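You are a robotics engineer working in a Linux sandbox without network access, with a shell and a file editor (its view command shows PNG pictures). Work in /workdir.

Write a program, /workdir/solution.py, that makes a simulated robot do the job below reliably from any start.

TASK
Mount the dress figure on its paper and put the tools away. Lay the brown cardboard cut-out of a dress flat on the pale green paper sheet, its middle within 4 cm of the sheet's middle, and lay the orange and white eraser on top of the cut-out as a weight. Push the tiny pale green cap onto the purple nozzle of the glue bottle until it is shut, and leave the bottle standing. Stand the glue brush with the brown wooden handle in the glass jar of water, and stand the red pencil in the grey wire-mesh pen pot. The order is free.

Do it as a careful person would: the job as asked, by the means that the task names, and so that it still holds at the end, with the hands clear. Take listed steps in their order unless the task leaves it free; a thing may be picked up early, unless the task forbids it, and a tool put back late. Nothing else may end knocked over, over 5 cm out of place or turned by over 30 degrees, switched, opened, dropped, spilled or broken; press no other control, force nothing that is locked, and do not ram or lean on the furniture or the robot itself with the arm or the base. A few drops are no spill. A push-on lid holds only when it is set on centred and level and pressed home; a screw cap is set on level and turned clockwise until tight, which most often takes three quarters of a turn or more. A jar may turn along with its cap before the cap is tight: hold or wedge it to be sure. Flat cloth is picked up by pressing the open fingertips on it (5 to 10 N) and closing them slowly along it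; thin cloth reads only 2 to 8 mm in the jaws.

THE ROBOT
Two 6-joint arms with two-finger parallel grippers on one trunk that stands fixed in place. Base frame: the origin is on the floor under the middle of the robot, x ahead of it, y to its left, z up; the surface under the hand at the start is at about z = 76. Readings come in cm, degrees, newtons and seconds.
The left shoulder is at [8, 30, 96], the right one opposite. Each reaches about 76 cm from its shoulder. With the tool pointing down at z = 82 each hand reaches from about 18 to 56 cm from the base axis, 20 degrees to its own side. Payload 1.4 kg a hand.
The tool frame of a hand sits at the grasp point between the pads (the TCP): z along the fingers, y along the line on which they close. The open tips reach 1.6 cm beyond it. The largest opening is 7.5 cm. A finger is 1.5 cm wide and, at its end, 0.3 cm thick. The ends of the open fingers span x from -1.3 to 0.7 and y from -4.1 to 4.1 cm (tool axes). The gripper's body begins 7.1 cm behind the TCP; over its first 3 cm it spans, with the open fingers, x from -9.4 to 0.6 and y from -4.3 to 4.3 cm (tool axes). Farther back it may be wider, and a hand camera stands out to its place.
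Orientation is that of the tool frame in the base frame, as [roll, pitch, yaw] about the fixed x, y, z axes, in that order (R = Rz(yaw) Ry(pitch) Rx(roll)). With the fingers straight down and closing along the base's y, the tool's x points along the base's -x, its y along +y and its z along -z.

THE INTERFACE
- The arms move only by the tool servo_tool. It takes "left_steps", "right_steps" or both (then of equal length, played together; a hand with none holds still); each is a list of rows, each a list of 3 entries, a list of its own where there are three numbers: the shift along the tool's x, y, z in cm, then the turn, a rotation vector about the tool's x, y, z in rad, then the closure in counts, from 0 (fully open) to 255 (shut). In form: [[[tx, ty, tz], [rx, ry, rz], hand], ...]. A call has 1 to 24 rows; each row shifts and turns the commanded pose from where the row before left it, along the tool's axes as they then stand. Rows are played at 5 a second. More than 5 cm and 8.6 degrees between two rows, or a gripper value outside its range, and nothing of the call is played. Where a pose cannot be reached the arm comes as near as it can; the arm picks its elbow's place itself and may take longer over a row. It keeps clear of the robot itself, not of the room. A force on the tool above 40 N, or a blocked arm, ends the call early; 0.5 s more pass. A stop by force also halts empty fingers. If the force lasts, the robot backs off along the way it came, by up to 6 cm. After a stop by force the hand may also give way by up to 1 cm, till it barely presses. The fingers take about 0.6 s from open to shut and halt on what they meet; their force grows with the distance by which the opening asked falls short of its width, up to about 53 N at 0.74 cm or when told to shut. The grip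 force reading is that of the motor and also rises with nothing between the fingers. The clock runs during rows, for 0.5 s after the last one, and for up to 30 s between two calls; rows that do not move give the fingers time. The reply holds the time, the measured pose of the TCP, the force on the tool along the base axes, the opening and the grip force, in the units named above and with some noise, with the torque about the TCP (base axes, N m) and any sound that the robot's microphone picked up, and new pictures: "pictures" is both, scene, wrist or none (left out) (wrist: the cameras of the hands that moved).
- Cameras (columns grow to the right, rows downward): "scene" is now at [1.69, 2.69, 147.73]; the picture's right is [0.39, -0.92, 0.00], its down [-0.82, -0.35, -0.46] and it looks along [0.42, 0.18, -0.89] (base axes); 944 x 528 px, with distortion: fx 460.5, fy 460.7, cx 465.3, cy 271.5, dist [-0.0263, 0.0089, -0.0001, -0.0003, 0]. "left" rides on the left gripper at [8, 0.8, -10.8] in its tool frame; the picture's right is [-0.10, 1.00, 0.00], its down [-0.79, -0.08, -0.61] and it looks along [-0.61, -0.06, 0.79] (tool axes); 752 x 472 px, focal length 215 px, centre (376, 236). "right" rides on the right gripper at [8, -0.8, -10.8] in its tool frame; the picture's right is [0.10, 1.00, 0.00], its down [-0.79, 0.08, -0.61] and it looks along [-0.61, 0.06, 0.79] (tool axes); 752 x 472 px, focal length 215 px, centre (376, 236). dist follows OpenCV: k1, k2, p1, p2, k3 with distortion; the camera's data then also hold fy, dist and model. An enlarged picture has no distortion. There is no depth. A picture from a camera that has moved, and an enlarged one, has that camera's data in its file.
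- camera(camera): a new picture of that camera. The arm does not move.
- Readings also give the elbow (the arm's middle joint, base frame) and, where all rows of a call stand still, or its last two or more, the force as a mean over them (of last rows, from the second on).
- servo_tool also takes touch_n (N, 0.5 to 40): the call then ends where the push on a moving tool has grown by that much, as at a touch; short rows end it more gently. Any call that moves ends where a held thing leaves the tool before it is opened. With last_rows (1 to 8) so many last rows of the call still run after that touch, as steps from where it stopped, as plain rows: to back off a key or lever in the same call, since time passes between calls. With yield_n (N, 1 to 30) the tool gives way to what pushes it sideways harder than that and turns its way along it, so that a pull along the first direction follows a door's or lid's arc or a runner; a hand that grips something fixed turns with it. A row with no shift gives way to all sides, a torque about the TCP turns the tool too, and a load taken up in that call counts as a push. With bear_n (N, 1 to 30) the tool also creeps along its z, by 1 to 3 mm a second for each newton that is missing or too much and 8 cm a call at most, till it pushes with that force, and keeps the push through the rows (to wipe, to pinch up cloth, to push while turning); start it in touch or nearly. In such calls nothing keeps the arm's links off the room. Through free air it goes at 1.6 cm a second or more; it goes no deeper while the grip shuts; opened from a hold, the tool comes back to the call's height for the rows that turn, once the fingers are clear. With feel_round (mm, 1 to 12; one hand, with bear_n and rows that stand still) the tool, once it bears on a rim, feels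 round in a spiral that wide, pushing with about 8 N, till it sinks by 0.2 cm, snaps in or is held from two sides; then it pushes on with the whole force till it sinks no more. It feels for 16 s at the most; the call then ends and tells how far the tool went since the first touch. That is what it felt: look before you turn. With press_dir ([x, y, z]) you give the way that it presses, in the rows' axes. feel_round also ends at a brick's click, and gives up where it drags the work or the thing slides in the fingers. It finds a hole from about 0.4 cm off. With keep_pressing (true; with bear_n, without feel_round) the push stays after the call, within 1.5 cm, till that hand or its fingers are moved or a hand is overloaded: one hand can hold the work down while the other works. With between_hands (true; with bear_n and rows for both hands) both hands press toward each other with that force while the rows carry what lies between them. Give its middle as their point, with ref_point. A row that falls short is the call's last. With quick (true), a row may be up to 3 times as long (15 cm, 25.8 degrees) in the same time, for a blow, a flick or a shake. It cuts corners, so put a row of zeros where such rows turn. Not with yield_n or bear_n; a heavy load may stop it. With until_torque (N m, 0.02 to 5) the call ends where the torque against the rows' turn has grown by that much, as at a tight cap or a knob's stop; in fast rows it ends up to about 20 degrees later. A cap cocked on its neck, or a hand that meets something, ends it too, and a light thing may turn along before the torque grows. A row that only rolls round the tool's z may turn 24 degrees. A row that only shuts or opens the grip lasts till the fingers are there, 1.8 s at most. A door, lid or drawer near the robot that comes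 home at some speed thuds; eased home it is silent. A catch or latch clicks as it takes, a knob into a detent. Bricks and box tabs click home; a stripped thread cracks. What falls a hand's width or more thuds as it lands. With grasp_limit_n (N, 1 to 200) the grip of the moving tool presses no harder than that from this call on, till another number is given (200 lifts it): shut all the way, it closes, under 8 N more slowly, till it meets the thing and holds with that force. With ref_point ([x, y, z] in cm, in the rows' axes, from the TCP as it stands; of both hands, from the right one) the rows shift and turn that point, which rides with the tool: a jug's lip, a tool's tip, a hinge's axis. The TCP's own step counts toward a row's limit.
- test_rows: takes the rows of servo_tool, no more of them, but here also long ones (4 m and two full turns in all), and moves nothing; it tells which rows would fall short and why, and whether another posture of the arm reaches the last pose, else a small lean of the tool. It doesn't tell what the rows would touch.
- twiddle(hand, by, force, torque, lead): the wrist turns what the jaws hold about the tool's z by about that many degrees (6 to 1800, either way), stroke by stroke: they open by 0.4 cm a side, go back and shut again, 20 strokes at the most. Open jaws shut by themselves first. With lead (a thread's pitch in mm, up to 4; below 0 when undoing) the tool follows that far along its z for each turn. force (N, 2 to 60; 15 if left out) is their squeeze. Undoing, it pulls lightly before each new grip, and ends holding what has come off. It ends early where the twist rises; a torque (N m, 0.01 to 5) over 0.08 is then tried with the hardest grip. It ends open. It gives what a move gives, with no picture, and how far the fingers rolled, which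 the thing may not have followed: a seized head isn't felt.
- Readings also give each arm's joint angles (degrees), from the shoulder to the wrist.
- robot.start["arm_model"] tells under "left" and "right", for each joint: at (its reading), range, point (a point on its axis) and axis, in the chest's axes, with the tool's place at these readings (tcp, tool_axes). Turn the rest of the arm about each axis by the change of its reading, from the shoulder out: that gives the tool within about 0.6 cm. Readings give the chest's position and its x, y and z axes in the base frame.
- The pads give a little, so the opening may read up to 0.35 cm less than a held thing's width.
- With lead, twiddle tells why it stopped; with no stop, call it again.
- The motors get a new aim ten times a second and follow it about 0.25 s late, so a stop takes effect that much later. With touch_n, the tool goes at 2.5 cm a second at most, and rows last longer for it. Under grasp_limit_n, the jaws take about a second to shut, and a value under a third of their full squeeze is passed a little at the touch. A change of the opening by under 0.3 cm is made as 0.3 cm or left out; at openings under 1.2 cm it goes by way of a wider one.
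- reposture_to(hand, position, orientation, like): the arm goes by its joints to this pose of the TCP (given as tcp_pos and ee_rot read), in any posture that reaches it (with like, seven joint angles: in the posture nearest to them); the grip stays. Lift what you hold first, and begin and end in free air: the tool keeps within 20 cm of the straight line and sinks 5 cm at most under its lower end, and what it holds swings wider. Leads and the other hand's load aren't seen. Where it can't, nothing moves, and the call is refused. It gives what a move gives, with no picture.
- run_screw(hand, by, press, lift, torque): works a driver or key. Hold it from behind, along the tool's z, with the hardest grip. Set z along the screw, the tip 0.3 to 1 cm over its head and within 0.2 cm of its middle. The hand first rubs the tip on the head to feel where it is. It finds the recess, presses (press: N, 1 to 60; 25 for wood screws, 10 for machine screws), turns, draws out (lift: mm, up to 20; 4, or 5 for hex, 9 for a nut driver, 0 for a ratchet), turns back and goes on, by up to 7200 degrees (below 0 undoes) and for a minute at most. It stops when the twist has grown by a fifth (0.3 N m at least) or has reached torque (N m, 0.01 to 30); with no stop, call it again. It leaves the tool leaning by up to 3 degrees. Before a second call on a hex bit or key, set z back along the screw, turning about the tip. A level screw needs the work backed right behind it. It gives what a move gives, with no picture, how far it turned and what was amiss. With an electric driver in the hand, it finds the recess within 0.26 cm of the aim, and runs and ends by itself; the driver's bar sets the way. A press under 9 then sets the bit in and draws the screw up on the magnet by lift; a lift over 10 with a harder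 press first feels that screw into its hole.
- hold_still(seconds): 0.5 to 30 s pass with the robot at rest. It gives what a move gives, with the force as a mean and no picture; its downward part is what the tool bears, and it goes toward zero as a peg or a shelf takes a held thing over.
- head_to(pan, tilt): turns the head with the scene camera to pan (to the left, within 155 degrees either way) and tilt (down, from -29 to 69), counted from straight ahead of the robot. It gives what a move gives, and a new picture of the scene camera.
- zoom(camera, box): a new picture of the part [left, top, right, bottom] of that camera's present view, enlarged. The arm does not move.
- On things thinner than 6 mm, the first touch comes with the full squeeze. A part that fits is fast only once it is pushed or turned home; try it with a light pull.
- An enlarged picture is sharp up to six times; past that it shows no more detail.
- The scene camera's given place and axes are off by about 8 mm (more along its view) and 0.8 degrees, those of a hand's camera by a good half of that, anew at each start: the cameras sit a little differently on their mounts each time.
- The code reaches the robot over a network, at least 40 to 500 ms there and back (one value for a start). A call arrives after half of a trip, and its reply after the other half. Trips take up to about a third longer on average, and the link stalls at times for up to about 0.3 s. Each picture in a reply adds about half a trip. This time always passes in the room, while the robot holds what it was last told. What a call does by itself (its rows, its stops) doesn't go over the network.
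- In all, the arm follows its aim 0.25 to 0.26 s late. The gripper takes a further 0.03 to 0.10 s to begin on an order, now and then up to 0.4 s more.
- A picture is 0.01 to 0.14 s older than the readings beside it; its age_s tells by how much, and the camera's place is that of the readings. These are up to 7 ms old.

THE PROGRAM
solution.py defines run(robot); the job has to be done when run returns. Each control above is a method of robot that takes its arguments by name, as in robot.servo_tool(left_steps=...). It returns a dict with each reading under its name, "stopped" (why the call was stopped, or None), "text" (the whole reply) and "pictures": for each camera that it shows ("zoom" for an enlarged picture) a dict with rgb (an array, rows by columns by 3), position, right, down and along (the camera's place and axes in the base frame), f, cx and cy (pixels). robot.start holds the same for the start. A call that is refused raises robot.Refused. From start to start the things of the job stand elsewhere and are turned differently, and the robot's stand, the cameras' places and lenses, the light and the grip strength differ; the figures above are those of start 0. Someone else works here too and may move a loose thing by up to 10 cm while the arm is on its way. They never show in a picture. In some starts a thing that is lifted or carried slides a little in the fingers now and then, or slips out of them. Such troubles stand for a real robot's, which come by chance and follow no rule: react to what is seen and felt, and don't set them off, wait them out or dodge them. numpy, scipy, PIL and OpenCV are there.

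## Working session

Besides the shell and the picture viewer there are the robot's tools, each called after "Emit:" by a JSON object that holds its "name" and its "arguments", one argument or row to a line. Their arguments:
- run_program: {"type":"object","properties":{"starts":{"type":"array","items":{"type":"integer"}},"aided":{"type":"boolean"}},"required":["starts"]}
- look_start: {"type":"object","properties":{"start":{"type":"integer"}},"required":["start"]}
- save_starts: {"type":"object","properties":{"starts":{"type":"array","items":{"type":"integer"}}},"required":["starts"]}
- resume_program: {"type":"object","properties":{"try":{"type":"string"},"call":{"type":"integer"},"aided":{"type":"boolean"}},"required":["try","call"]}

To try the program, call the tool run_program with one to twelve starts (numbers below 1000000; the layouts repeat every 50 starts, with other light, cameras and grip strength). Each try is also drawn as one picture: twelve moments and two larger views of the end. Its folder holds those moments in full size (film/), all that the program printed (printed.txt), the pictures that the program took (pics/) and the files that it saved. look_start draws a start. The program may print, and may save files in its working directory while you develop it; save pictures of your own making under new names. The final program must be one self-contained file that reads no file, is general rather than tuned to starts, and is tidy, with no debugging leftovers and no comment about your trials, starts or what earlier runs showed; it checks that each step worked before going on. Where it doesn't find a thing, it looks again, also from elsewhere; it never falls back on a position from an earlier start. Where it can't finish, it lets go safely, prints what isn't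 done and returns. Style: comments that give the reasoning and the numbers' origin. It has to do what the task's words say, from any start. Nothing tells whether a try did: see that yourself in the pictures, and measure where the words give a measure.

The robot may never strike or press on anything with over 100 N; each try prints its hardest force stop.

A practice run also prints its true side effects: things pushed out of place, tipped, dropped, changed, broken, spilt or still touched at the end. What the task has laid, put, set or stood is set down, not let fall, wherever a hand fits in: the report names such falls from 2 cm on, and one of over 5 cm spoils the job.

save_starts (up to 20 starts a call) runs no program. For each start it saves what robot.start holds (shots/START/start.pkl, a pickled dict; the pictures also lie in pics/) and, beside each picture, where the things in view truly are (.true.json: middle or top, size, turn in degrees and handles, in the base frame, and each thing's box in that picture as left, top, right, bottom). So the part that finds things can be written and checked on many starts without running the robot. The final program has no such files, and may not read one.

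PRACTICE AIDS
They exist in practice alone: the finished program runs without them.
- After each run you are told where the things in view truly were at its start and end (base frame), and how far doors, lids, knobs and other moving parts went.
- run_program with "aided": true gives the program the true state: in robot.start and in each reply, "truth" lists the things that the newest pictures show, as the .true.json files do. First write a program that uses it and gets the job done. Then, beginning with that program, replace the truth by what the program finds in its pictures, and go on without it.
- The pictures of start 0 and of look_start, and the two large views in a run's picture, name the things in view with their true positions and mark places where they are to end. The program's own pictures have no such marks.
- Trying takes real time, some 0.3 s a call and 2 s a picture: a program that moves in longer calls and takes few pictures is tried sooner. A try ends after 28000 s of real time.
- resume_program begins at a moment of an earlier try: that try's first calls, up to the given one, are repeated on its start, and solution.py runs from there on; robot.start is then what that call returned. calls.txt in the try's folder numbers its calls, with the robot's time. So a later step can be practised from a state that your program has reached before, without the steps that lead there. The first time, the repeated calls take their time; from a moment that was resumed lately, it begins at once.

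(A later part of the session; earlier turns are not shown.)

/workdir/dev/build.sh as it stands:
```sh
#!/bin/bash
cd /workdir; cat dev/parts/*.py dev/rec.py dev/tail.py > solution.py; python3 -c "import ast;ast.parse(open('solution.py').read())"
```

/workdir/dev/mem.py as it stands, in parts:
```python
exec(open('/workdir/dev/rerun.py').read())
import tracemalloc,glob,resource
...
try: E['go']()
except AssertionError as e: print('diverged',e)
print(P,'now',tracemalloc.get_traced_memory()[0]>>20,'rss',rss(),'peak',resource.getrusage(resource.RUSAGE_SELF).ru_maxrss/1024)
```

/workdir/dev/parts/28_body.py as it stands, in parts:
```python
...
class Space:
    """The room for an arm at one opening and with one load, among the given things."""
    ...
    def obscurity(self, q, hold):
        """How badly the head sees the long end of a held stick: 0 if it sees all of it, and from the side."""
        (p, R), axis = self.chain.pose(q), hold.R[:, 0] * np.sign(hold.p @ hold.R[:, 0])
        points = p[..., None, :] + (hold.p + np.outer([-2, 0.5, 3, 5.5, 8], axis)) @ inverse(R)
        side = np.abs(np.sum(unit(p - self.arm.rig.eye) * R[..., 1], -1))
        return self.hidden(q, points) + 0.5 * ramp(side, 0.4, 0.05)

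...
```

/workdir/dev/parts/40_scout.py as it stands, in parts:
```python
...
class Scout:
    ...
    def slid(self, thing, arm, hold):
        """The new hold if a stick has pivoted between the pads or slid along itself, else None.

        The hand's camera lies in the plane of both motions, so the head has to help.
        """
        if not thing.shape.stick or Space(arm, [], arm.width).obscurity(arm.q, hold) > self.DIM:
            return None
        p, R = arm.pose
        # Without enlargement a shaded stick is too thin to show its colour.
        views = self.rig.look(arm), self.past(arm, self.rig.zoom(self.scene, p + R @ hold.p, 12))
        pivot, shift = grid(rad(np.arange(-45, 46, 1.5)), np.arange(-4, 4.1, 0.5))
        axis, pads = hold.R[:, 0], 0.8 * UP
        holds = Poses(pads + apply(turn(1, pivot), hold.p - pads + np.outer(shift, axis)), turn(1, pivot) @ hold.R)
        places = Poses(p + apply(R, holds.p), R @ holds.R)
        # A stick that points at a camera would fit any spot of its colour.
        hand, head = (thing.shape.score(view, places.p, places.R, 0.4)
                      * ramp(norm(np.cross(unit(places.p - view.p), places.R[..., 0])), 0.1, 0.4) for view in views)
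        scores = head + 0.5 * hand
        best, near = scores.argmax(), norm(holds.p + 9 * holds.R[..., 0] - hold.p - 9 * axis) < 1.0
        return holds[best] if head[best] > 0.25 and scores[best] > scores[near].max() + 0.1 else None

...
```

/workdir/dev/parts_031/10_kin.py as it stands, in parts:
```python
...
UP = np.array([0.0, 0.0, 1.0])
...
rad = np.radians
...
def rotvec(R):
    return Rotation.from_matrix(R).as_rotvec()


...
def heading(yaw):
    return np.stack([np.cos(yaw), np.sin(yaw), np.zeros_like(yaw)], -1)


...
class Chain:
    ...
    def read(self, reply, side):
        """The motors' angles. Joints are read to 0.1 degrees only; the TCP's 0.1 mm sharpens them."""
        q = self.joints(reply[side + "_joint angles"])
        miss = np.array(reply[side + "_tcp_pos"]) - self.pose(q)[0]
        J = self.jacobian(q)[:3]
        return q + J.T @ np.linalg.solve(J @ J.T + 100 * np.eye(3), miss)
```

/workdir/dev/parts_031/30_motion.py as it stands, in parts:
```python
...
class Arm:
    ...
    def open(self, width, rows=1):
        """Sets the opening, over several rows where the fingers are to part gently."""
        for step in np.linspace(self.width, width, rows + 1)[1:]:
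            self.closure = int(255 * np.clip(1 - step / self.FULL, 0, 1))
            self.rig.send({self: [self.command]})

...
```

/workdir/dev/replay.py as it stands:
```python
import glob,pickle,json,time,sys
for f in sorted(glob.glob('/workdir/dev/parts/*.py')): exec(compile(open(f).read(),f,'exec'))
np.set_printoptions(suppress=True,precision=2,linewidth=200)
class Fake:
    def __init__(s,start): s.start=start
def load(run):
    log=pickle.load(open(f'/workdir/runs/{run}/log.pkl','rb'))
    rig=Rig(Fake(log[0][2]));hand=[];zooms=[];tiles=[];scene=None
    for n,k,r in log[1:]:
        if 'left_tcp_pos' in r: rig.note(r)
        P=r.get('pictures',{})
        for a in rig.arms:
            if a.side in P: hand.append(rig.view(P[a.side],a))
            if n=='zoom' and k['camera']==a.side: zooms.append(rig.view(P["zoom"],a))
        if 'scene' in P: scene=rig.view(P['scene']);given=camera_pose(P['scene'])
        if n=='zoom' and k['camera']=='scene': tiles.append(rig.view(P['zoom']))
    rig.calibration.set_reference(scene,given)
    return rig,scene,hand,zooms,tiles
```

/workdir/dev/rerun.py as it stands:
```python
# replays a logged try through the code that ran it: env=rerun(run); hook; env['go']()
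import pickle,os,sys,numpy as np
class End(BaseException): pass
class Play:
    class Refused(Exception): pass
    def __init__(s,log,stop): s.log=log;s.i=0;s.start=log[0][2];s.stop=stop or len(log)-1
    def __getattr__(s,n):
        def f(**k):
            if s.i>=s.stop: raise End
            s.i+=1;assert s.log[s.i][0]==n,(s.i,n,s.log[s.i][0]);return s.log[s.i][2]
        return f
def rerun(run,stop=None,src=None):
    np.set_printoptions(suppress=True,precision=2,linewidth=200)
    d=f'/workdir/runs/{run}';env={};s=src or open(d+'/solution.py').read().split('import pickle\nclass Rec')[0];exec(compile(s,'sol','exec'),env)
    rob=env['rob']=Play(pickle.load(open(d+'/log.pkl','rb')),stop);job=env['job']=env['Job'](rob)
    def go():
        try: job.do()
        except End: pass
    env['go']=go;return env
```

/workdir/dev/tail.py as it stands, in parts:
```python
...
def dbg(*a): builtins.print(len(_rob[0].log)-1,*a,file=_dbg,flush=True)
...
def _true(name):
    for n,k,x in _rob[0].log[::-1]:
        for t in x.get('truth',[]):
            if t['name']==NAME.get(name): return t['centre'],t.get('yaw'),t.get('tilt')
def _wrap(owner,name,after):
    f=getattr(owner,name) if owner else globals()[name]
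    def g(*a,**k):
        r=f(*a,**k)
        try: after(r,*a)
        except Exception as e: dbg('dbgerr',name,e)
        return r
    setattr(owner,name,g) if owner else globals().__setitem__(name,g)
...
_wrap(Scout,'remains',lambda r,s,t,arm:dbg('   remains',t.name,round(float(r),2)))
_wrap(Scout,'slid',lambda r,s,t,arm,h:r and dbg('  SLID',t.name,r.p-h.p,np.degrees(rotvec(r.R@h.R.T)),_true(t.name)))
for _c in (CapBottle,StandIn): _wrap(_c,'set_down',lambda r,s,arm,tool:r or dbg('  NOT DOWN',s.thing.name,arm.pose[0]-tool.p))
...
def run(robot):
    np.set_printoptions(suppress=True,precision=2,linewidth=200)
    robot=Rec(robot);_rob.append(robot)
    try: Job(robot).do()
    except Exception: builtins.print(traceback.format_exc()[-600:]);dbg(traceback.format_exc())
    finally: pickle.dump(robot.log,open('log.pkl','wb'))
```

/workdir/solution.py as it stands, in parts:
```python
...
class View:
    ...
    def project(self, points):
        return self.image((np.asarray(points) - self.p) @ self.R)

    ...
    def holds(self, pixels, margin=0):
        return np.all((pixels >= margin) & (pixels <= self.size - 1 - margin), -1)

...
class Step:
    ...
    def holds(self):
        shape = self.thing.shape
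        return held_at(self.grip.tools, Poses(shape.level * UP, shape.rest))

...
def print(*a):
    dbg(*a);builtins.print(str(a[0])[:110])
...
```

```bash
cd /workdir; cat > dev/rec.py <<'E'
import pickle
class Rec:
    def __init__(s,r): s.r=r;s.start=r.start;s.log=[];s.Refused=r.Refused;s.f=open('log.pkl','wb');s.f.write(b']');s.add('start',{},r.start)
    def add(s,n,k,o):
        s.f.write(pickle.dumps((n,k,o),3)[:-1]+b'a.');s.f.flush();s.f.seek(-1,1);s.log.append((n,k,{'truth':o.get('truth',[])}))
    def __getattr__(s,n):
        def f(**k):
            o=getattr(s.r,n)(**k);s.add(n,k,o);return o
        return f
E
python3 - <<'E'
s=open('/workdir/dev/tail.py').read()
s=s.replace("    finally: pickle.dump(robot.log,open('log.pkl','wb'))\n","    import resource;dbg('peak MB',resource.getrusage(resource.RUSAGE_SELF).ru_maxrss>>10)\n")
a=s.index("_wrap(Scout,'slid'");b=s.index("\n",a)
s=s[:a]+'''def _slid(r,s,t,arm,h):
    if not t.shape.stick: return
    p,R=arm.pose;c,y,tl=_true(t.name);ax=heading(rad(y))*np.cos(rad(tl));n=r or h;b=R@n.R[:,0]
    err=min(np.degrees(np.arccos(min(1,abs(b@(ax+k*np.sin(rad(tl))*UP))))) for k in(-1,1))
    dbg('  SLID' if r else '  noslid',t.name,f'obsc {Space(arm,[],arm.width).obscurity(arm.q,h):.2f} angle err {err:.0f}',p+R@n.p-c,r and (r.p-h.p,np.degrees(rotvec(r.R@h.R.T))[1]))
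_wrap(Scout,'slid',_slid)'''+s[b:]
open('/workdir/dev/tail.py','w').write(s)
E
sh dev/build.sh; python3 dev/t_plan.py 42 | cut -c1-300
```

```text
42 Mount cut-out r 0.7 t10>10 | at[34.  -6.9] gap5.2 low79.9 via [[29.0, -11.0, 82.0]] | RAKE eraser b2.9 r [-7. -5.] t63>47 e31 g0.5 | Weigh eraser r 4.0 t41>41 | at[33.3 -7.5] gap3.8 low79.3 via [[54.0, -8.0, 93.0], [33.0, -7.0, 82.0]] | CapBo cap l 0.2 t0>0 | Stand pencil l 0.3 t10>62 | Stand bru
cut-out 1 high 0.0 gap [5.19] low [79.85]
eraser 1 high 1.0 gap [3.82] low [79.3]
```

Emit:
{"name": "run_program", "arguments": {
  "starts": [427,429,442,388,314,347],
  "aided": true
}}

```text
start 427: the program ran to its end; ended at 424 s after 218 calls; force stops 0; side effects: none; picture: runs/033_start427/film.png
truly, at the start (base frame, cm): cardboard dress cut-out middle [30.3, -36.3, 76.2], turned 142.0 degrees; green paper sheet middle [15.6, -25.4, 76.2], its own corners [[18.2, -7.5, 76.1], [-2.2, -28.9, 77.0], [13.1, -43.3, 77.4], [33.4, -21.9, 76.1]], 100% lying open; eraser middle [37.0, -49.0, 76.6], turned -32.0 degrees; glue bottle middle [30.9, -7.3, 82.4], turned 80.0 degrees; glue brush middle [45.4, 6.5, 76.6], turned -63.0 degrees; brush water jar middle [46.5, -38.7, 80.4], turned -38.0 degrees; pencil middle [53.1, -14.5, 76.4], turned -27.0 degrees; pen pot middle [46.1, -22.9, 80.9], turned -128.0 degrees; glue bottle cap middle [33.9, -12.7, 77.1], turned -135.0 degrees; cardboard base middle [67.0, 24.7, 76.5], turned -45.0 degrees; photo frame middle [73.6, -29.0, 76.5], turned -135.0 degrees; masking tape roll middle [70.7, -14.1, 76.9], turned -135.0 degrees
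truly, at the end (base frame, cm): cardboard dress cut-out middle [17.2, -25.6, 76.2], turned 112.0 degrees; green paper sheet middle [14.9, -25.7, 76.1], its own corners [[17.6, -7.7, 76.1], [-2.9, -29.0, 77.0], [12.3, -43.5, 77.4], [32.7, -22.2, 76.2]], 100% lying open; eraser middle [20.2, -24.3, 76.9], turned 37.0 degrees; glue bottle middle [30.9, -7.3, 82.4], turned 81.0 degrees; glue brush middle [47.5, -36.9, 84.3], turned -123.0 degrees; brush water jar middle [46.5, -38.8, 80.4], turned -38.0 degrees; pencil middle [46.5, -21.5, 83.5], turned -115.0 degrees; pen pot middle [46.1, -22.9, 80.9], turned -127.0 degrees; rolled paper rose middle [2.5, -71.1, 76.6], turned -135.0 degrees; rolled paper rose middle [7.8, -75.0, 76.6], turned -135.0 degrees; rolled paper rose middle [2.8, -77.1, 76.6], turned -135.0 degrees; wooden star middle [8.5, -82.9, 76.2], turned -95.0 degrees; ruler middle [32.9, -75.3, 76.1], turned -136.0 degrees; wooden heart middle [18.2, -84.0, 76.2], turned -115.0 degrees; glue gun switch middle [36.6, -87.9, 87.0], slid to 0.0 (shut 0.0, open 0.7); glue stick in the gun middle [33.0, -91.4, 87.0], slid to 0.0 (shut 0.0, open 5.2)
truly, parts that move: printer lid turns from 0 (shut) to 105 (open) degrees: -0 at the start, -0 to -0 on the way, -0 at the end; printer print key slides from 0 (shut) to 2 (open) mm: -0 at the start, -0 to -0 on the way, -0 at the end; printer power key slides from 0 (shut) to 2 (open) mm: -0 at the start, -0 to -0 on the way, -0 at the end; glue gun switch slides from 0 (shut) to 7 (open) mm: 0 at the start, 0 to 0 on the way, 0 at the end; glue stick in the gun slides from 0 (shut) to 52 (open) mm: 0 at the start, 0 to 0 on the way, 0 at the end; glue gun trigger slides from 0 (shut) to 11 (open) mm: -0 at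 the start, -0 to -0 on the way, -0 at the end; glue gun stand turns from 0 (shut) to 95 (open) degrees: 0.2 at the start, 0.2 to 0.2 on the way, 0.2 at the end
Done: all five steps are checked.

start 429: the program ran to its end; ended at 394 s after 197 calls; force stops 0; side effects: none; picture: runs/033_start429/film.png
truly, at the start (base frame, cm): cardboard dress cut-out middle [21.9, -42.9, 76.2], turned -147.0 degrees; green paper sheet middle [12.0, -21.9, 76.2], its own corners [[14.6, -3.9, 76.1], [-5.7, -25.4, 77.0], [9.6, -39.7, 77.4], [29.9, -18.4, 76.1]], 100% lying open; eraser middle [40.4, -49.0, 76.6], turned -130.0 degrees; glue bottle middle [37.8, -8.1, 82.4], turned -159.0 degrees; glue brush middle [59.8, 1.2, 76.6], turned 61.0 degrees; brush water jar middle [32.0, -26.7, 80.4], turned -57.0 degrees; pencil middle [39.7, 2.6, 76.4], turned 120.0 degrees; pen pot middle [43.7, -36.1, 80.9], turned 39.0 degrees; glue bottle cap middle [30.4, -9.2, 77.1], turned -135.0 degrees; cardboard base middle [63.5, 28.2, 76.5], turned -45.0 degrees; photo frame middle [70.1, -25.5, 76.5], turned -135.0 degrees; masking tape roll middle [67.2, -10.6, 76.9], turned -135.0 degrees; printer print key middle [77.2, -47.7, 79.1], slid to -0.0 (shut 0.0, open 0.2); printer cord middle [71.1, -58.9, 76.5]; ruler middle [29.3, -71.8, 76.1], turned -136.0 degrees; lake photo middle [79.9, 14.1, 76.1], its own corners [[78.0, 19.6, 76.0], [74.1, 14.6, 76.0], [81.8, 8.6, 76.0], [85.7, 13.7, 76.0]], 100% lying open
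truly, at the end (base frame, cm): cardboard dress cut-out middle [14.9, -21.9, 76.2], turned 112.0 degrees; green paper sheet middle [12.0, -21.7, 76.1], its own corners [[14.2, -3.7, 76.1], [-5.7, -25.5, 77.0], [9.9, -39.6, 77.4], [29.8, -17.9, 76.2]], 100% lying open; eraser middle [18.4, -20.8, 76.9], turned 8.0 degrees; glue bottle middle [37.8, -8.1, 82.4], turned -159.0 degrees; glue brush middle [34.5, -26.2, 85.2], turned 174.0 degrees; brush water jar middle [32.0, -26.7, 80.4], turned -57.0 degrees; pencil middle [44.8, -34.9, 83.6], turned 46.0 degrees; pen pot middle [43.7, -36.1, 80.9], turned 40.0 degrees; rolled paper rose middle [4.2, -71.4, 76.6], turned -135.0 degrees; rolled paper rose middle [-1.1, -67.5, 76.6], turned -135.0 degrees; wooden star middle [9.8, -76.5, 76.2], turned -125.0 degrees; ruler middle [29.3, -71.8, 76.1], turned -136.0 degrees; rolled paper rose middle [-0.7, -73.5, 76.6], turned -135.0 degrees; wooden star middle [4.9, -79.4, 76.2], turned -95.0 degrees; glue gun switch middle [33.0, -84.4, 87.0], slid to 0.0 (shut 0.0, open 0.7); glue stick in the gun middle [29.5, -87.9, 87.0], slid to 0.0 (shut 0.0, open 5.2)
truly, parts that move: printer print key slides from 0 (shut) to 2 (open) mm: -0 at the start, -0 to -0 on the way, -0 at the end; printer power key slides from 0 (shut) to 2 (open) mm: -0 at the start, -0 to -0 on the way, -0 at the end; printer lid turns from 0 (shut) to 105 (open) degrees: -0 at the start, -0 to -0 on the way, -0 at the end; glue gun switch slides from 0 (shut) to 7 (open) mm: 0 at the start, 0 to 0 on the way, 0 at the end; glue stick in the gun slides from 0 (shut) to 52 (open) mm: 0 at the start, 0 to 0 on the way, 0 at the end; glue gun stand turns from 0 (shut) to 95 (open) degrees: 0.2 at the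 start, 0.2 to 0.2 on the way, 0.2 at the end; glue gun trigger slides from 0 (shut) to 11 (open) mm: -0 at the start, -0 to -0 on the way, -0 at the end
Done: all five steps are checked.

start 442: the program ran to its end; ended at 374 s after 194 calls; force stops 0; side effects: none; picture: runs/033_start442/film.png
truly, at the start (base frame, cm): cardboard dress cut-out middle [58.5, -19.6, 76.2], turned -93.0 degrees; green paper sheet middle [34.0, -7.0, 76.2], its own corners [[23.1, 7.6, 76.1], [23.9, -22.0, 77.0], [44.9, -21.3, 77.4], [44.1, 8.1, 76.1]], 100% lying open; eraser middle [71.0, 1.5, 76.6], turned -89.0 degrees; glue bottle middle [49.6, 14.6, 82.4], turned 9.0 degrees; glue brush middle [50.8, 36.7, 76.6], turned 76.0 degrees; brush water jar middle [52.0, 4.9, 80.4], turned -57.0 degrees; pencil middle [40.8, 35.4, 76.4], turned -57.0 degrees; pen pot middle [66.3, 14.9, 80.9], turned -70.0 degrees; glue bottle cap middle [38.0, 15.0, 77.1], turned -90.0 degrees; masking tape roll middle [65.0, 40.0, 76.9], turned -90.0 degrees; rolled paper rose middle [61.5, -52.5, 76.6], turned -90.0 degrees; cardboard base middle [34.9, 64.8, 76.5], turned 0.0 degrees; wooden star middle [71.0, -47.2, 76.2], turned -80.0 degrees; wooden star middle [69.6, -52.6, 76.2], turned -50.0 degrees; photo frame middle [77.6, 31.6, 76.5], turned -90.0 degrees; lake photo middle [56.5, 66.5, 76.1], its own corners [[51.3, 69.1, 76.0], [52.1, 62.7, 76.0], [61.7, 63.9, 76.0], [60.9, 70.3, 76.0]], 100% lying open
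truly, at the end (base frame, cm): cardboard dress cut-out middle [34.1, -7.2, 76.2], turned -53.0 degrees; green paper sheet middle [34.5, -6.5, 76.1], its own corners [[23.5, 8.0, 76.1], [24.5, -21.6, 77.0], [45.4, -20.8, 77.4], [44.5, 8.6, 76.1]], 100% lying open; eraser middle [33.5, -7.2, 76.9], turned 47.0 degrees; glue bottle middle [49.6, 14.6, 82.4], turned 8.0 degrees; glue brush middle [53.9, 5.6, 84.3], turned -159.0 degrees; brush water jar middle [52.0, 4.9, 80.4], turned -57.0 degrees; pencil middle [67.5, 14.0, 83.4], turned 140.0 degrees; pen pot middle [66.3, 14.9, 80.9], turned -70.0 degrees; cardboard base middle [34.9, 64.8, 76.5], turned 0.0 degrees
truly, parts that move: glue gun stand turns from 0 (shut) to 95 (open) degrees: 0.2 at the start, 0.2 to 0.2 on the way, 0.2 at the end; glue gun trigger slides from 0 (shut) to 11 (open) mm: -0 at the start, -0 to -0 on the way, -0 at the end; glue stick in the gun slides from 0 (shut) to 52 (open) mm: 0 at the start, 0 to 0 on the way, 0 at the end; printer power key slides from 0 (shut) to 2 (open) mm: -0 at the start, -0 to -0 on the way, -0 at the end; printer print key slides from 0 (shut) to 2 (open) mm: -0 at the start, -0 to -0 on the way, -0 at the end; printer lid turns from 0 (shut) to 105 (open) degrees: -0 at the start, -0 to -0 on the way, -0 at the end
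Looking again: the pencil is not to be seen from above
Done: all five steps are checked.

start 388: the program ran to its end; ended at 365 s after 179 calls; force stops 0; side effects: none; picture: runs/033_start388/film.png
truly, at the start (base frame, cm): cardboard dress cut-out middle [55.4, -13.6, 76.2], turned -52.0 degrees; green paper sheet middle [34.0, -12.0, 76.2], its own corners [[23.1, 2.6, 76.1], [23.9, -27.0, 77.0], [44.9, -26.3, 77.4], [44.1, 3.1, 76.1]], 100% lying open; eraser middle [69.4, -4.2, 76.6], turned 112.0 degrees; glue bottle middle [46.2, 5.6, 82.4], turned -22.0 degrees; glue brush middle [50.2, 38.7, 76.6], turned -20.0 degrees; brush water jar middle [59.5, 2.2, 80.4], turned -106.0 degrees; pencil middle [40.1, 26.4, 76.4], turned 45.0 degrees; pen pot middle [53.7, 17.4, 80.9], turned -122.0 degrees; glue bottle cap middle [38.0, 10.0, 77.1], turned -90.0 degrees; masking tape roll middle [65.0, 35.0, 76.9], turned -90.0 degrees; rolled paper rose middle [57.0, -53.5, 76.6], turned -90.0 degrees; cardboard base middle [34.9, 59.8, 76.5], turned 0.0 degrees; rolled paper rose middle [63.5, -52.5, 76.6], turned -90.0 degrees; rolled paper rose middle [61.5, -57.5, 76.6], turned -90.0 degrees; lake photo middle [56.5, 61.5, 76.1], its own corners [[51.3, 64.1, 76.0], [52.1, 57.7, 76.0], [61.7, 58.9, 76.0], [60.9, 65.3, 76.0]], 100% lying open; photo frame middle [77.6, 26.6, 76.5], turned -90.0 degrees
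truly, at the end (base frame, cm): cardboard dress cut-out middle [33.7, -12.7, 76.2], turned -82.0 degrees; green paper sheet middle [33.8, -12.1, 76.2], its own corners [[23.1, 2.6, 76.1], [23.6, -27.0, 77.0], [44.6, -26.5, 77.4], [44.1, 2.9, 76.1]], 100% lying open; eraser middle [33.7, -13.0, 76.9], turned -31.0 degrees; glue bottle middle [46.2, 5.6, 82.4], turned -22.0 degrees; glue brush middle [57.7, 3.9, 85.3], turned -46.0 degrees; brush water jar middle [59.5, 2.2, 80.4], turned -106.0 degrees; pencil middle [53.8, 15.8, 83.6], turned -83.0 degrees; pen pot middle [53.7, 17.4, 80.9], turned -122.0 degrees; cardboard base middle [34.9, 59.8, 76.5], turned 0.0 degrees
truly, parts that move: printer print key slides from 0 (shut) to 2 (open) mm: -0 at the start, -0 to -0 on the way, -0 at the end; glue gun stand turns from 0 (shut) to 95 (open) degrees: 0.2 at the start, 0.2 to 0.2 on the way, 0.2 at the end
Done: all five steps are checked.

start 314: the program ran to its end; ended at 338 s after 177 calls; force stops 0; side effects: none; picture: runs/033_start314/film.png
truly, at the start (base frame, cm): cardboard dress cut-out middle [56.6, -26.8, 76.2], turned -51.0 degrees; green paper sheet middle [34.0, -12.0, 76.2], its own corners [[23.1, 2.6, 76.1], [23.9, -27.0, 77.0], [44.9, -26.3, 77.4], [44.1, 3.1, 76.1]], 100% lying open; eraser middle [66.7, -11.0, 76.6], turned 1.0 degrees; glue bottle middle [48.0, -1.1, 82.4], turned -132.0 degrees; glue brush middle [33.4, 29.4, 76.6], turned 158.0 degrees; brush water jar middle [53.3, 8.2, 80.4], turned 119.0 degrees; pencil middle [36.7, 16.2, 76.4], turned 0.0 degrees; pen pot middle [55.4, 20.0, 80.9], turned 63.0 degrees; glue bottle cap middle [38.0, 10.0, 77.1], turned -90.0 degrees; masking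 tape roll middle [65.0, 35.0, 76.9], turned -90.0 degrees; rolled paper rose middle [57.0, -53.5, 76.6], turned -90.0 degrees; cardboard base middle [34.9, 59.8, 76.5], turned 0.0 degrees; rolled paper rose middle [63.5, -52.5, 76.6], turned -90.0 degrees; rolled paper rose middle [61.5, -57.5, 76.6], turned -90.0 degrees; lake photo middle [56.5, 61.5, 76.1], its own corners [[51.3, 64.1, 76.0], [52.1, 57.7, 76.0], [61.7, 58.9, 76.0], [60.9, 65.3, 76.0]], 100% lying open; photo frame middle [77.6, 26.6, 76.5], turned -90.0 degrees
truly, at the end (base frame, cm): cardboard dress cut-out middle [33.5, -12.1, 76.2], turned -72.0 degrees; green paper sheet middle [33.9, -11.7, 76.2], its own corners [[23.3, 3.2, 76.1], [23.4, -26.4, 77.0], [44.3, -26.3, 77.4], [44.3, 3.2, 76.1]], 100% lying open; eraser middle [33.8, -13.4, 76.9], turned -42.0 degrees; glue bottle middle [48.0, -1.1, 82.4], turned -132.0 degrees; glue brush middle [54.9, 7.0, 84.3], turned 142.0 degrees; brush water jar middle [53.3, 8.2, 80.4], turned 119.0 degrees; pencil middle [54.8, 18.6, 83.5], turned 81.0 degrees; pen pot middle [55.4, 20.0, 80.9], turned 63.0 degrees; cardboard base middle [34.9, 59.8, 76.5], turned 0.0 degrees
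truly, parts that move: glue gun stand turns from 0 (shut) to 95 (open) degrees: 0.2 at the start, 0.2 to 0.2 on the way, 0.2 at the end; printer print key slides from 0 (shut) to 2 (open) mm: -0 at the start, -0 to -0 on the way, -0 at the end; printer power key slides from 0 (shut) to 2 (open) mm: -0 at the start, -0 to -0 on the way, -0 at the end
Done: all five steps are checked.

start 347: the program ran to its end; ended at 343 s after 170 calls; force stops 0; side effects: none; picture: runs/033_start347/film.png
truly, at the start (base frame, cm): cardboard dress cut-out middle [48.3, -19.1, 76.2], turned 23.0 degrees; green paper sheet middle [29.0, -12.0, 76.2], its own corners [[18.1, 2.6, 76.1], [18.9, -27.0, 77.0], [39.9, -26.3, 77.4], [39.1, 3.1, 76.1]], 100% lying open; eraser middle [50.6, -2.9, 76.6], turned 80.0 degrees; glue bottle middle [37.7, 6.9, 82.4], turned -57.0 degrees; glue brush middle [28.5, 21.5, 76.6], turned 46.0 degrees; brush water jar middle [61.4, -7.8, 80.4], turned -31.0 degrees; pencil middle [49.1, 25.4, 76.4], turned -3.0 degrees; pen pot middle [49.3, 15.4, 80.9], turned 0.0 degrees; masking tape roll middle [60.0, 35.0, 76.9], turned -90.0 degrees; glue bottle cap middle [33.0, 10.0, 77.1], turned -90.0 degrees; rolled paper rose middle [52.0, -53.5, 76.6], turned -90.0 degrees; rolled paper rose middle [58.5, -52.5, 76.6], turned -90.0 degrees; cardboard base middle [29.9, 59.8, 76.5], turned 0.0 degrees; rolled paper rose middle [56.5, -57.5, 76.6], turned -90.0 degrees; photo frame middle [72.6, 26.6, 76.5], turned -90.0 degrees; lake photo middle [51.5, 61.5, 76.1], its own corners [[46.3, 64.1, 76.0], [47.1, 57.7, 76.0], [56.7, 58.9, 76.0], [55.9, 65.3, 76.0]], 100% lying open
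truly, at the end (base frame, cm): cardboard dress cut-out middle [28.5, -12.2, 76.2], turned -90.0 degrees; green paper sheet middle [28.9, -11.7, 76.1], its own corners [[17.9, 2.8, 76.1], [18.9, -26.8, 77.0], [39.9, -26.0, 77.4], [38.9, 3.5, 76.1]], 100% lying open; eraser middle [26.7, -11.8, 77.0], turned 135.0 degrees; glue bottle middle [37.7, 6.9, 82.4], turned -58.0 degrees; glue brush middle [62.0, -9.7, 84.3], turned 110.0 degrees; brush water jar middle [61.4, -7.8, 80.4], turned -31.0 degrees; pencil middle [49.8, 14.0, 83.5], turned 104.0 degrees; pen pot middle [49.3, 15.4, 80.9], turned 0.0 degrees; cardboard base middle [29.9, 59.8, 76.5], turned 0.0 degrees; lake photo middle [51.5, 61.5, 76.1], its own corners [[46.3, 64.1, 76.0], [47.1, 57.7, 76.0], [56.7, 58.9, 76.0], [55.9, 65.3, 76.0]], 100% lying open; rolled paper rose middle [52.0, -53.5, 76.6], turned -90.0 degrees
truly, parts that move: glue gun switch slides from 0 (shut) to 7 (open) mm: 0 at the start, 0 to 0 on the way, 0 at the end; glue gun stand turns from 0 (shut) to 95 (open) degrees: 0.2 at the start, 0.2 to 0.2 on the way, 0.2 at the end; printer print key slides from 0 (shut) to 2 (open) mm: -0 at the start, -0 to -0 on the way, -0 at the end
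Looking again: the pencil is not to be seen from above
Done: all five steps are checked.
```

```bash
cd /workdir; cp -r dev/parts dev/parts_033; python3 dev/judge.py 033; grep -H "slid\|SLID\|peak" runs/033*/debug.txt | cut -c14-150
```

```text
033_start314 fig 0.6 t0 er [-0.1 -1.3] y-60 m1.5 t0 snap True pencil z[76.2, 90.8] brush z[76.2, 92.4] {} F18 []
033_start347 fig 0.6 t0 er [-1.8  0.4] y-45 m2.9 t0 snap True pencil z[76.2, 90.8] brush z[76.2, 92.4] {} F19 []
033_start388 fig 0.6 t0 er [-0.  -0.3] y-39 m2.5 t0 snap True pencil z[76.3, 90.9] brush z[76.3, 94.3] {} F17 []
033_start427 fig 2.3 t0 er [-3.3 -0.1] y15 m3.2 t0 snap True pencil z[76.2, 90.9] brush z[76.2, 92.4] {'sheet': 0.8} F18 []
033_start429 fig 2.9 t0 er [-3.7  0.3] y-14 m3.1 t0 snap True pencil z[76.3, 90.9] brush z[76.2, 94.2] {} F17 []
033_start442 fig 0.8 t0 er [-0.5  0.4] y10 m2.6 t0 snap True pencil z[76.2, 90.6] brush z[76.2, 92.4] {'sheet': 0.7} F19 []
t314/debug.txt:113   noslid pencil obsc 0.00 angle err 12 [0.23 0.49 0.51] None
t314/debug.txt:125   SLID pencil obsc 0.00 angle err 12 [-0.22  0.17  0.96] (array([-0.14,  0.  , -0.74]), np.float64(6.000000000000001))
t314/debug.txt:129   SLID pencil obsc 0.00 angle err 13 [-0.51  0.27  0.02] (array([ 0.83, -0.  , -0.49]), np.float64(6.000000000000001))
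t314/debug.txt:132   noslid pencil obsc 0.00 angle err 8 [-0.51  0.36  0.07] None
t314/debug.txt:160   noslid brush obsc 0.00 angle err 0 [0.02 0.12 0.3 ] None
t314/debug.txt:172   noslid brush obsc 0.20 angle err 2 [ 0.06 -0.01  0.24] None
t314/debug.txt:177 peak MB 266
t347/debug.txt:114   noslid pencil obsc 0.00 angle err 1 [ 0.34  0.07 -0.63] None
t347/debug.txt:128   noslid pencil obsc 0.20 angle err 2 [ 0.26  0.   -0.69] None
t347/debug.txt:147   SLID brush obsc 0.20 angle err 0 [ 0.5   0.17 -0.33] (array([ 1.48, -0.  , -0.13]), np.float64(-1.4999999999999987))
t347/debug.txt:150   noslid brush obsc 0.00 angle err 0 [ 0.32 -0.09 -0.27] None
t347/debug.txt:164   noslid brush obsc 0.00 angle err 1 [ 0.33 -0.11 -0.33] None
t347/debug.txt:170 peak MB 266
t388/debug.txt:121   noslid pencil obsc 0.00 angle err 1 [0.06 0.37 0.14] None
t388/debug.txt:134   noslid pencil obsc 0.00 angle err 1 [0.06 0.41 0.12] None
t388/debug.txt:152   noslid brush obsc 0.20 angle err 6 [0.34 0.6  0.8 ] None
t388/debug.txt:153   noslid brush obsc 1.17 angle err 12 [0.17 0.98 0.59] None
t388/debug.txt:159   SLID brush obsc 0.20 angle err 8 [ 0.51  0.96 -0.52] (array([-1.2 ,  0.  ,  0.89]), np.float64(1.5000000000000013))
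t388/debug.txt:162   noslid brush obsc 0.20 angle err 7 [ 0.69  1.16 -0.52] None
t388/debug.txt:163   noslid brush obsc 1.17 angle err 13 [ 0.51  0.79 -0.87] None
t388/debug.txt:173   noslid brush obsc 1.27 angle err 14 [ 0.41  0.52 -0.91] None
t388/debug.txt:179 peak MB 266
t427/debug.txt:141   noslid pencil obsc 0.00 angle err 0 [-0.19 -0.54 -0.78] None
t427/debug.txt:154   noslid pencil obsc 0.20 angle err 1 [-0.36 -0.43 -0.82] None
t427/debug.txt:171   SLID brush obsc 0.20 angle err 6 [ 0.31 -0.49  0.16] (array([1.25, 0.  , 0.42]), np.float64(9.000000000000004))
t427/debug.txt:174   noslid brush obsc 0.00 angle err 1 [ 0.18 -0.26  0.71] None
t427/debug.txt:176   noslid brush obsc 1.16 angle err 27 [ 0.14 -0.32 -0.11] None
t427/debug.txt:201   noslid brush obsc 0.00 angle err 3 [-0.36 -0.43 -0.26] None
t427/debug.txt:213   noslid brush obsc 0.20 angle err 2 [-0.4  -0.29 -0.29] None
t427/debug.txt:218 peak MB 328
t429/debug.txt:150   noslid pencil obsc 0.00 angle err 2 [-1.13 -0.1   0.94] None
t429/debug.txt:160   noslid pencil obsc 0.00 angle err 1 [-1.11 -0.09  0.82] None
t429/debug.txt:180   noslid brush obsc 0.00 angle err 15 [-1.55 -0.28  0.1 ] None
t429/debug.txt:192   noslid brush obsc 0.00 angle err 13 [-1.42 -0.16 -0.06] None
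t429/debug.txt:197 peak MB 329
t442/debug.txt:141   noslid pencil obsc 0.00 angle err 18 [-0.04  0.75 -0.03] None
t442/debug.txt:154   noslid pencil obsc 0.00 angle err 16 [ 0.1   0.77 -0.01] None
t442/debug.txt:175   noslid brush obsc 0.00 angle err 7 [0.41 0.19 0.3 ] None
t442/debug.txt:188   noslid brush obsc 0.20 angle err 6 [0.51 0.3  0.26] None
t442/debug.txt:194 peak MB 266
```

```bash
cd /workdir; cat > dev/t_slid.py <<'E'
exec(open('/workdir/dev/rerun.py').read())
import cv2,inspect
out=[]
for run in sys.argv[2:]:
    src=open(f'/workdir/runs/{run}/solution.py').read().split('import pickle\nclass Rec')[0].replace("        return holds[best] if head","        HOOK(locals())\n        return holds[best] if head")
    E=rerun(run,src=src);rob=E['rob'];E['print']=lambda *a:None
    def HOOK(L):
        k=L['best'];j=np.flatnonzero(L['near'])[L['scores'][L['near']].argmax()];v=L['views'][1];P=L['places']
        print(run[4:],rob.i,L['thing'].name,f"best {np.degrees(L['pivot'][k]):.0f} {L['shift'][k]} head {L['head'][k]:.2f} hand {L['hand'][k]:.2f} | near {L['head'][j]:.2f} {L['hand'][j]:.2f}",flush=True)
        im=v.rgb.copy();im[np.isnan(v.levels[...,0])]//=2
        for i,c in((k,(0,255,0)),(j,(0,0,255))):
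            for x in v.project(P.p[i]+np.outer(np.linspace(-9,9,7),P.R[i][:,0])): cv2.circle(im,tuple(int(a) for a in x),5,c,-1)
        w=im.shape[1]//2;h=im.shape[0]//2;im=cv2.resize(im[:,w-h:w+h],(300,300));cv2.putText(im,f'{run[9:]} {rob.i}',(5,20),0,.6,(255,255,0),2);out.append(im)
    E['HOOK']=HOOK
    try: E['go']()
    except AssertionError as e: print('diverged',e)
out+=[0*out[0]]*(-len(out)%6);cv2.imwrite(sys.argv[1],np.vstack([np.hstack(out[i:i+6]) for i in range(0,len(out),6)])[...,::-1])
E
(python3 dev/t_slid.py /tmp/s1.png 033_start427 033_start314 > /tmp/c1.txt & python3 dev/t_slid.py /tmp/s2.png 033_start442 033_start388 033_start429 > /tmp/c2.txt; wait); cat /tmp/c1.txt /tmp/c2.txt; python3 -c "
import cv2,numpy as np;cv2.imwrite('/tmp/z.png',np.vstack([cv2.imread('/tmp/s1.png'),cv2.imread('/tmp/s2.png')]))"
```

```text
start427 141 pencil best -2 0.0 head 0.54 hand 0.46 | near 0.54 0.46
start427 154 pencil best -2 -0.5 head 0.51 hand 0.55 | near 0.51 0.55
start427 171 brush best 9 -1.0 head 0.36 hand 0.68 | near 0.06 0.73
start427 174 brush best 3 -0.5 head 0.43 hand 0.69 | near 0.43 0.69
start427 201 brush best 3 0.5 head 0.40 hand 0.62 | near 0.40 0.62
start427 213 brush best 0 0.0 head 0.21 hand 0.67 | near 0.21 0.67
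start314 113 pencil best 4 0.5 head 0.62 hand 0.67 | near 0.47 0.82
start314 125 pencil best 6 -0.5 head 0.42 hand 0.72 | near 0.04 0.70
start314 129 pencil best 6 0.5 head 0.65 hand 0.66 | near 0.16 0.81
start314 132 pencil best 2 0.0 head 0.55 hand 0.63 | near 0.55 0.63
start314 160 brush best 0 0.5 head 0.63 hand 0.61 | near 0.63 0.61
start314 172 brush best 0 0.5 head 0.31 hand 0.57 | near 0.31 0.57
start442 141 pencil best -3 -1.0 head 0.77 hand 0.68 | near 0.77 0.68
start442 154 pencil best -4 -1.0 head 0.59 hand 0.53 | near 0.59 0.53
start442 175 brush best 0 0.5 head 0.66 hand 0.55 | near 0.66 0.55
start442 188 brush best 0 0.5 head 0.39 hand 0.50 | near 0.39 0.50
start388 121 pencil best 2 -2.5 head 0.74 hand 0.62 | near 0.67 0.62
start388 134 pencil best 2 0.5 head 0.53 hand 0.67 | near 0.53 0.67
start388 152 brush best 2 1.5 head 0.47 hand 0.30 | near 0.38 0.37
start388 159 brush best 2 1.5 head 0.51 hand 0.30 | near 0.35 0.41
start388 162 brush best -2 -0.5 head 0.43 hand 0.31 | near 0.43 0.31
start429 150 pencil best -2 -1.0 head 0.68 hand 0.77 | near 0.68 0.77
start429 160 pencil best 2 -1.5 head 0.62 hand 0.63 | near 0.53 0.72
start429 180 brush best 4 0.0 head 0.55 hand 0.33 | near 0.51 0.38
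start429 192 brush best -2 0.0 head 0.46 hand 0.56 | near 0.46 0.56
```

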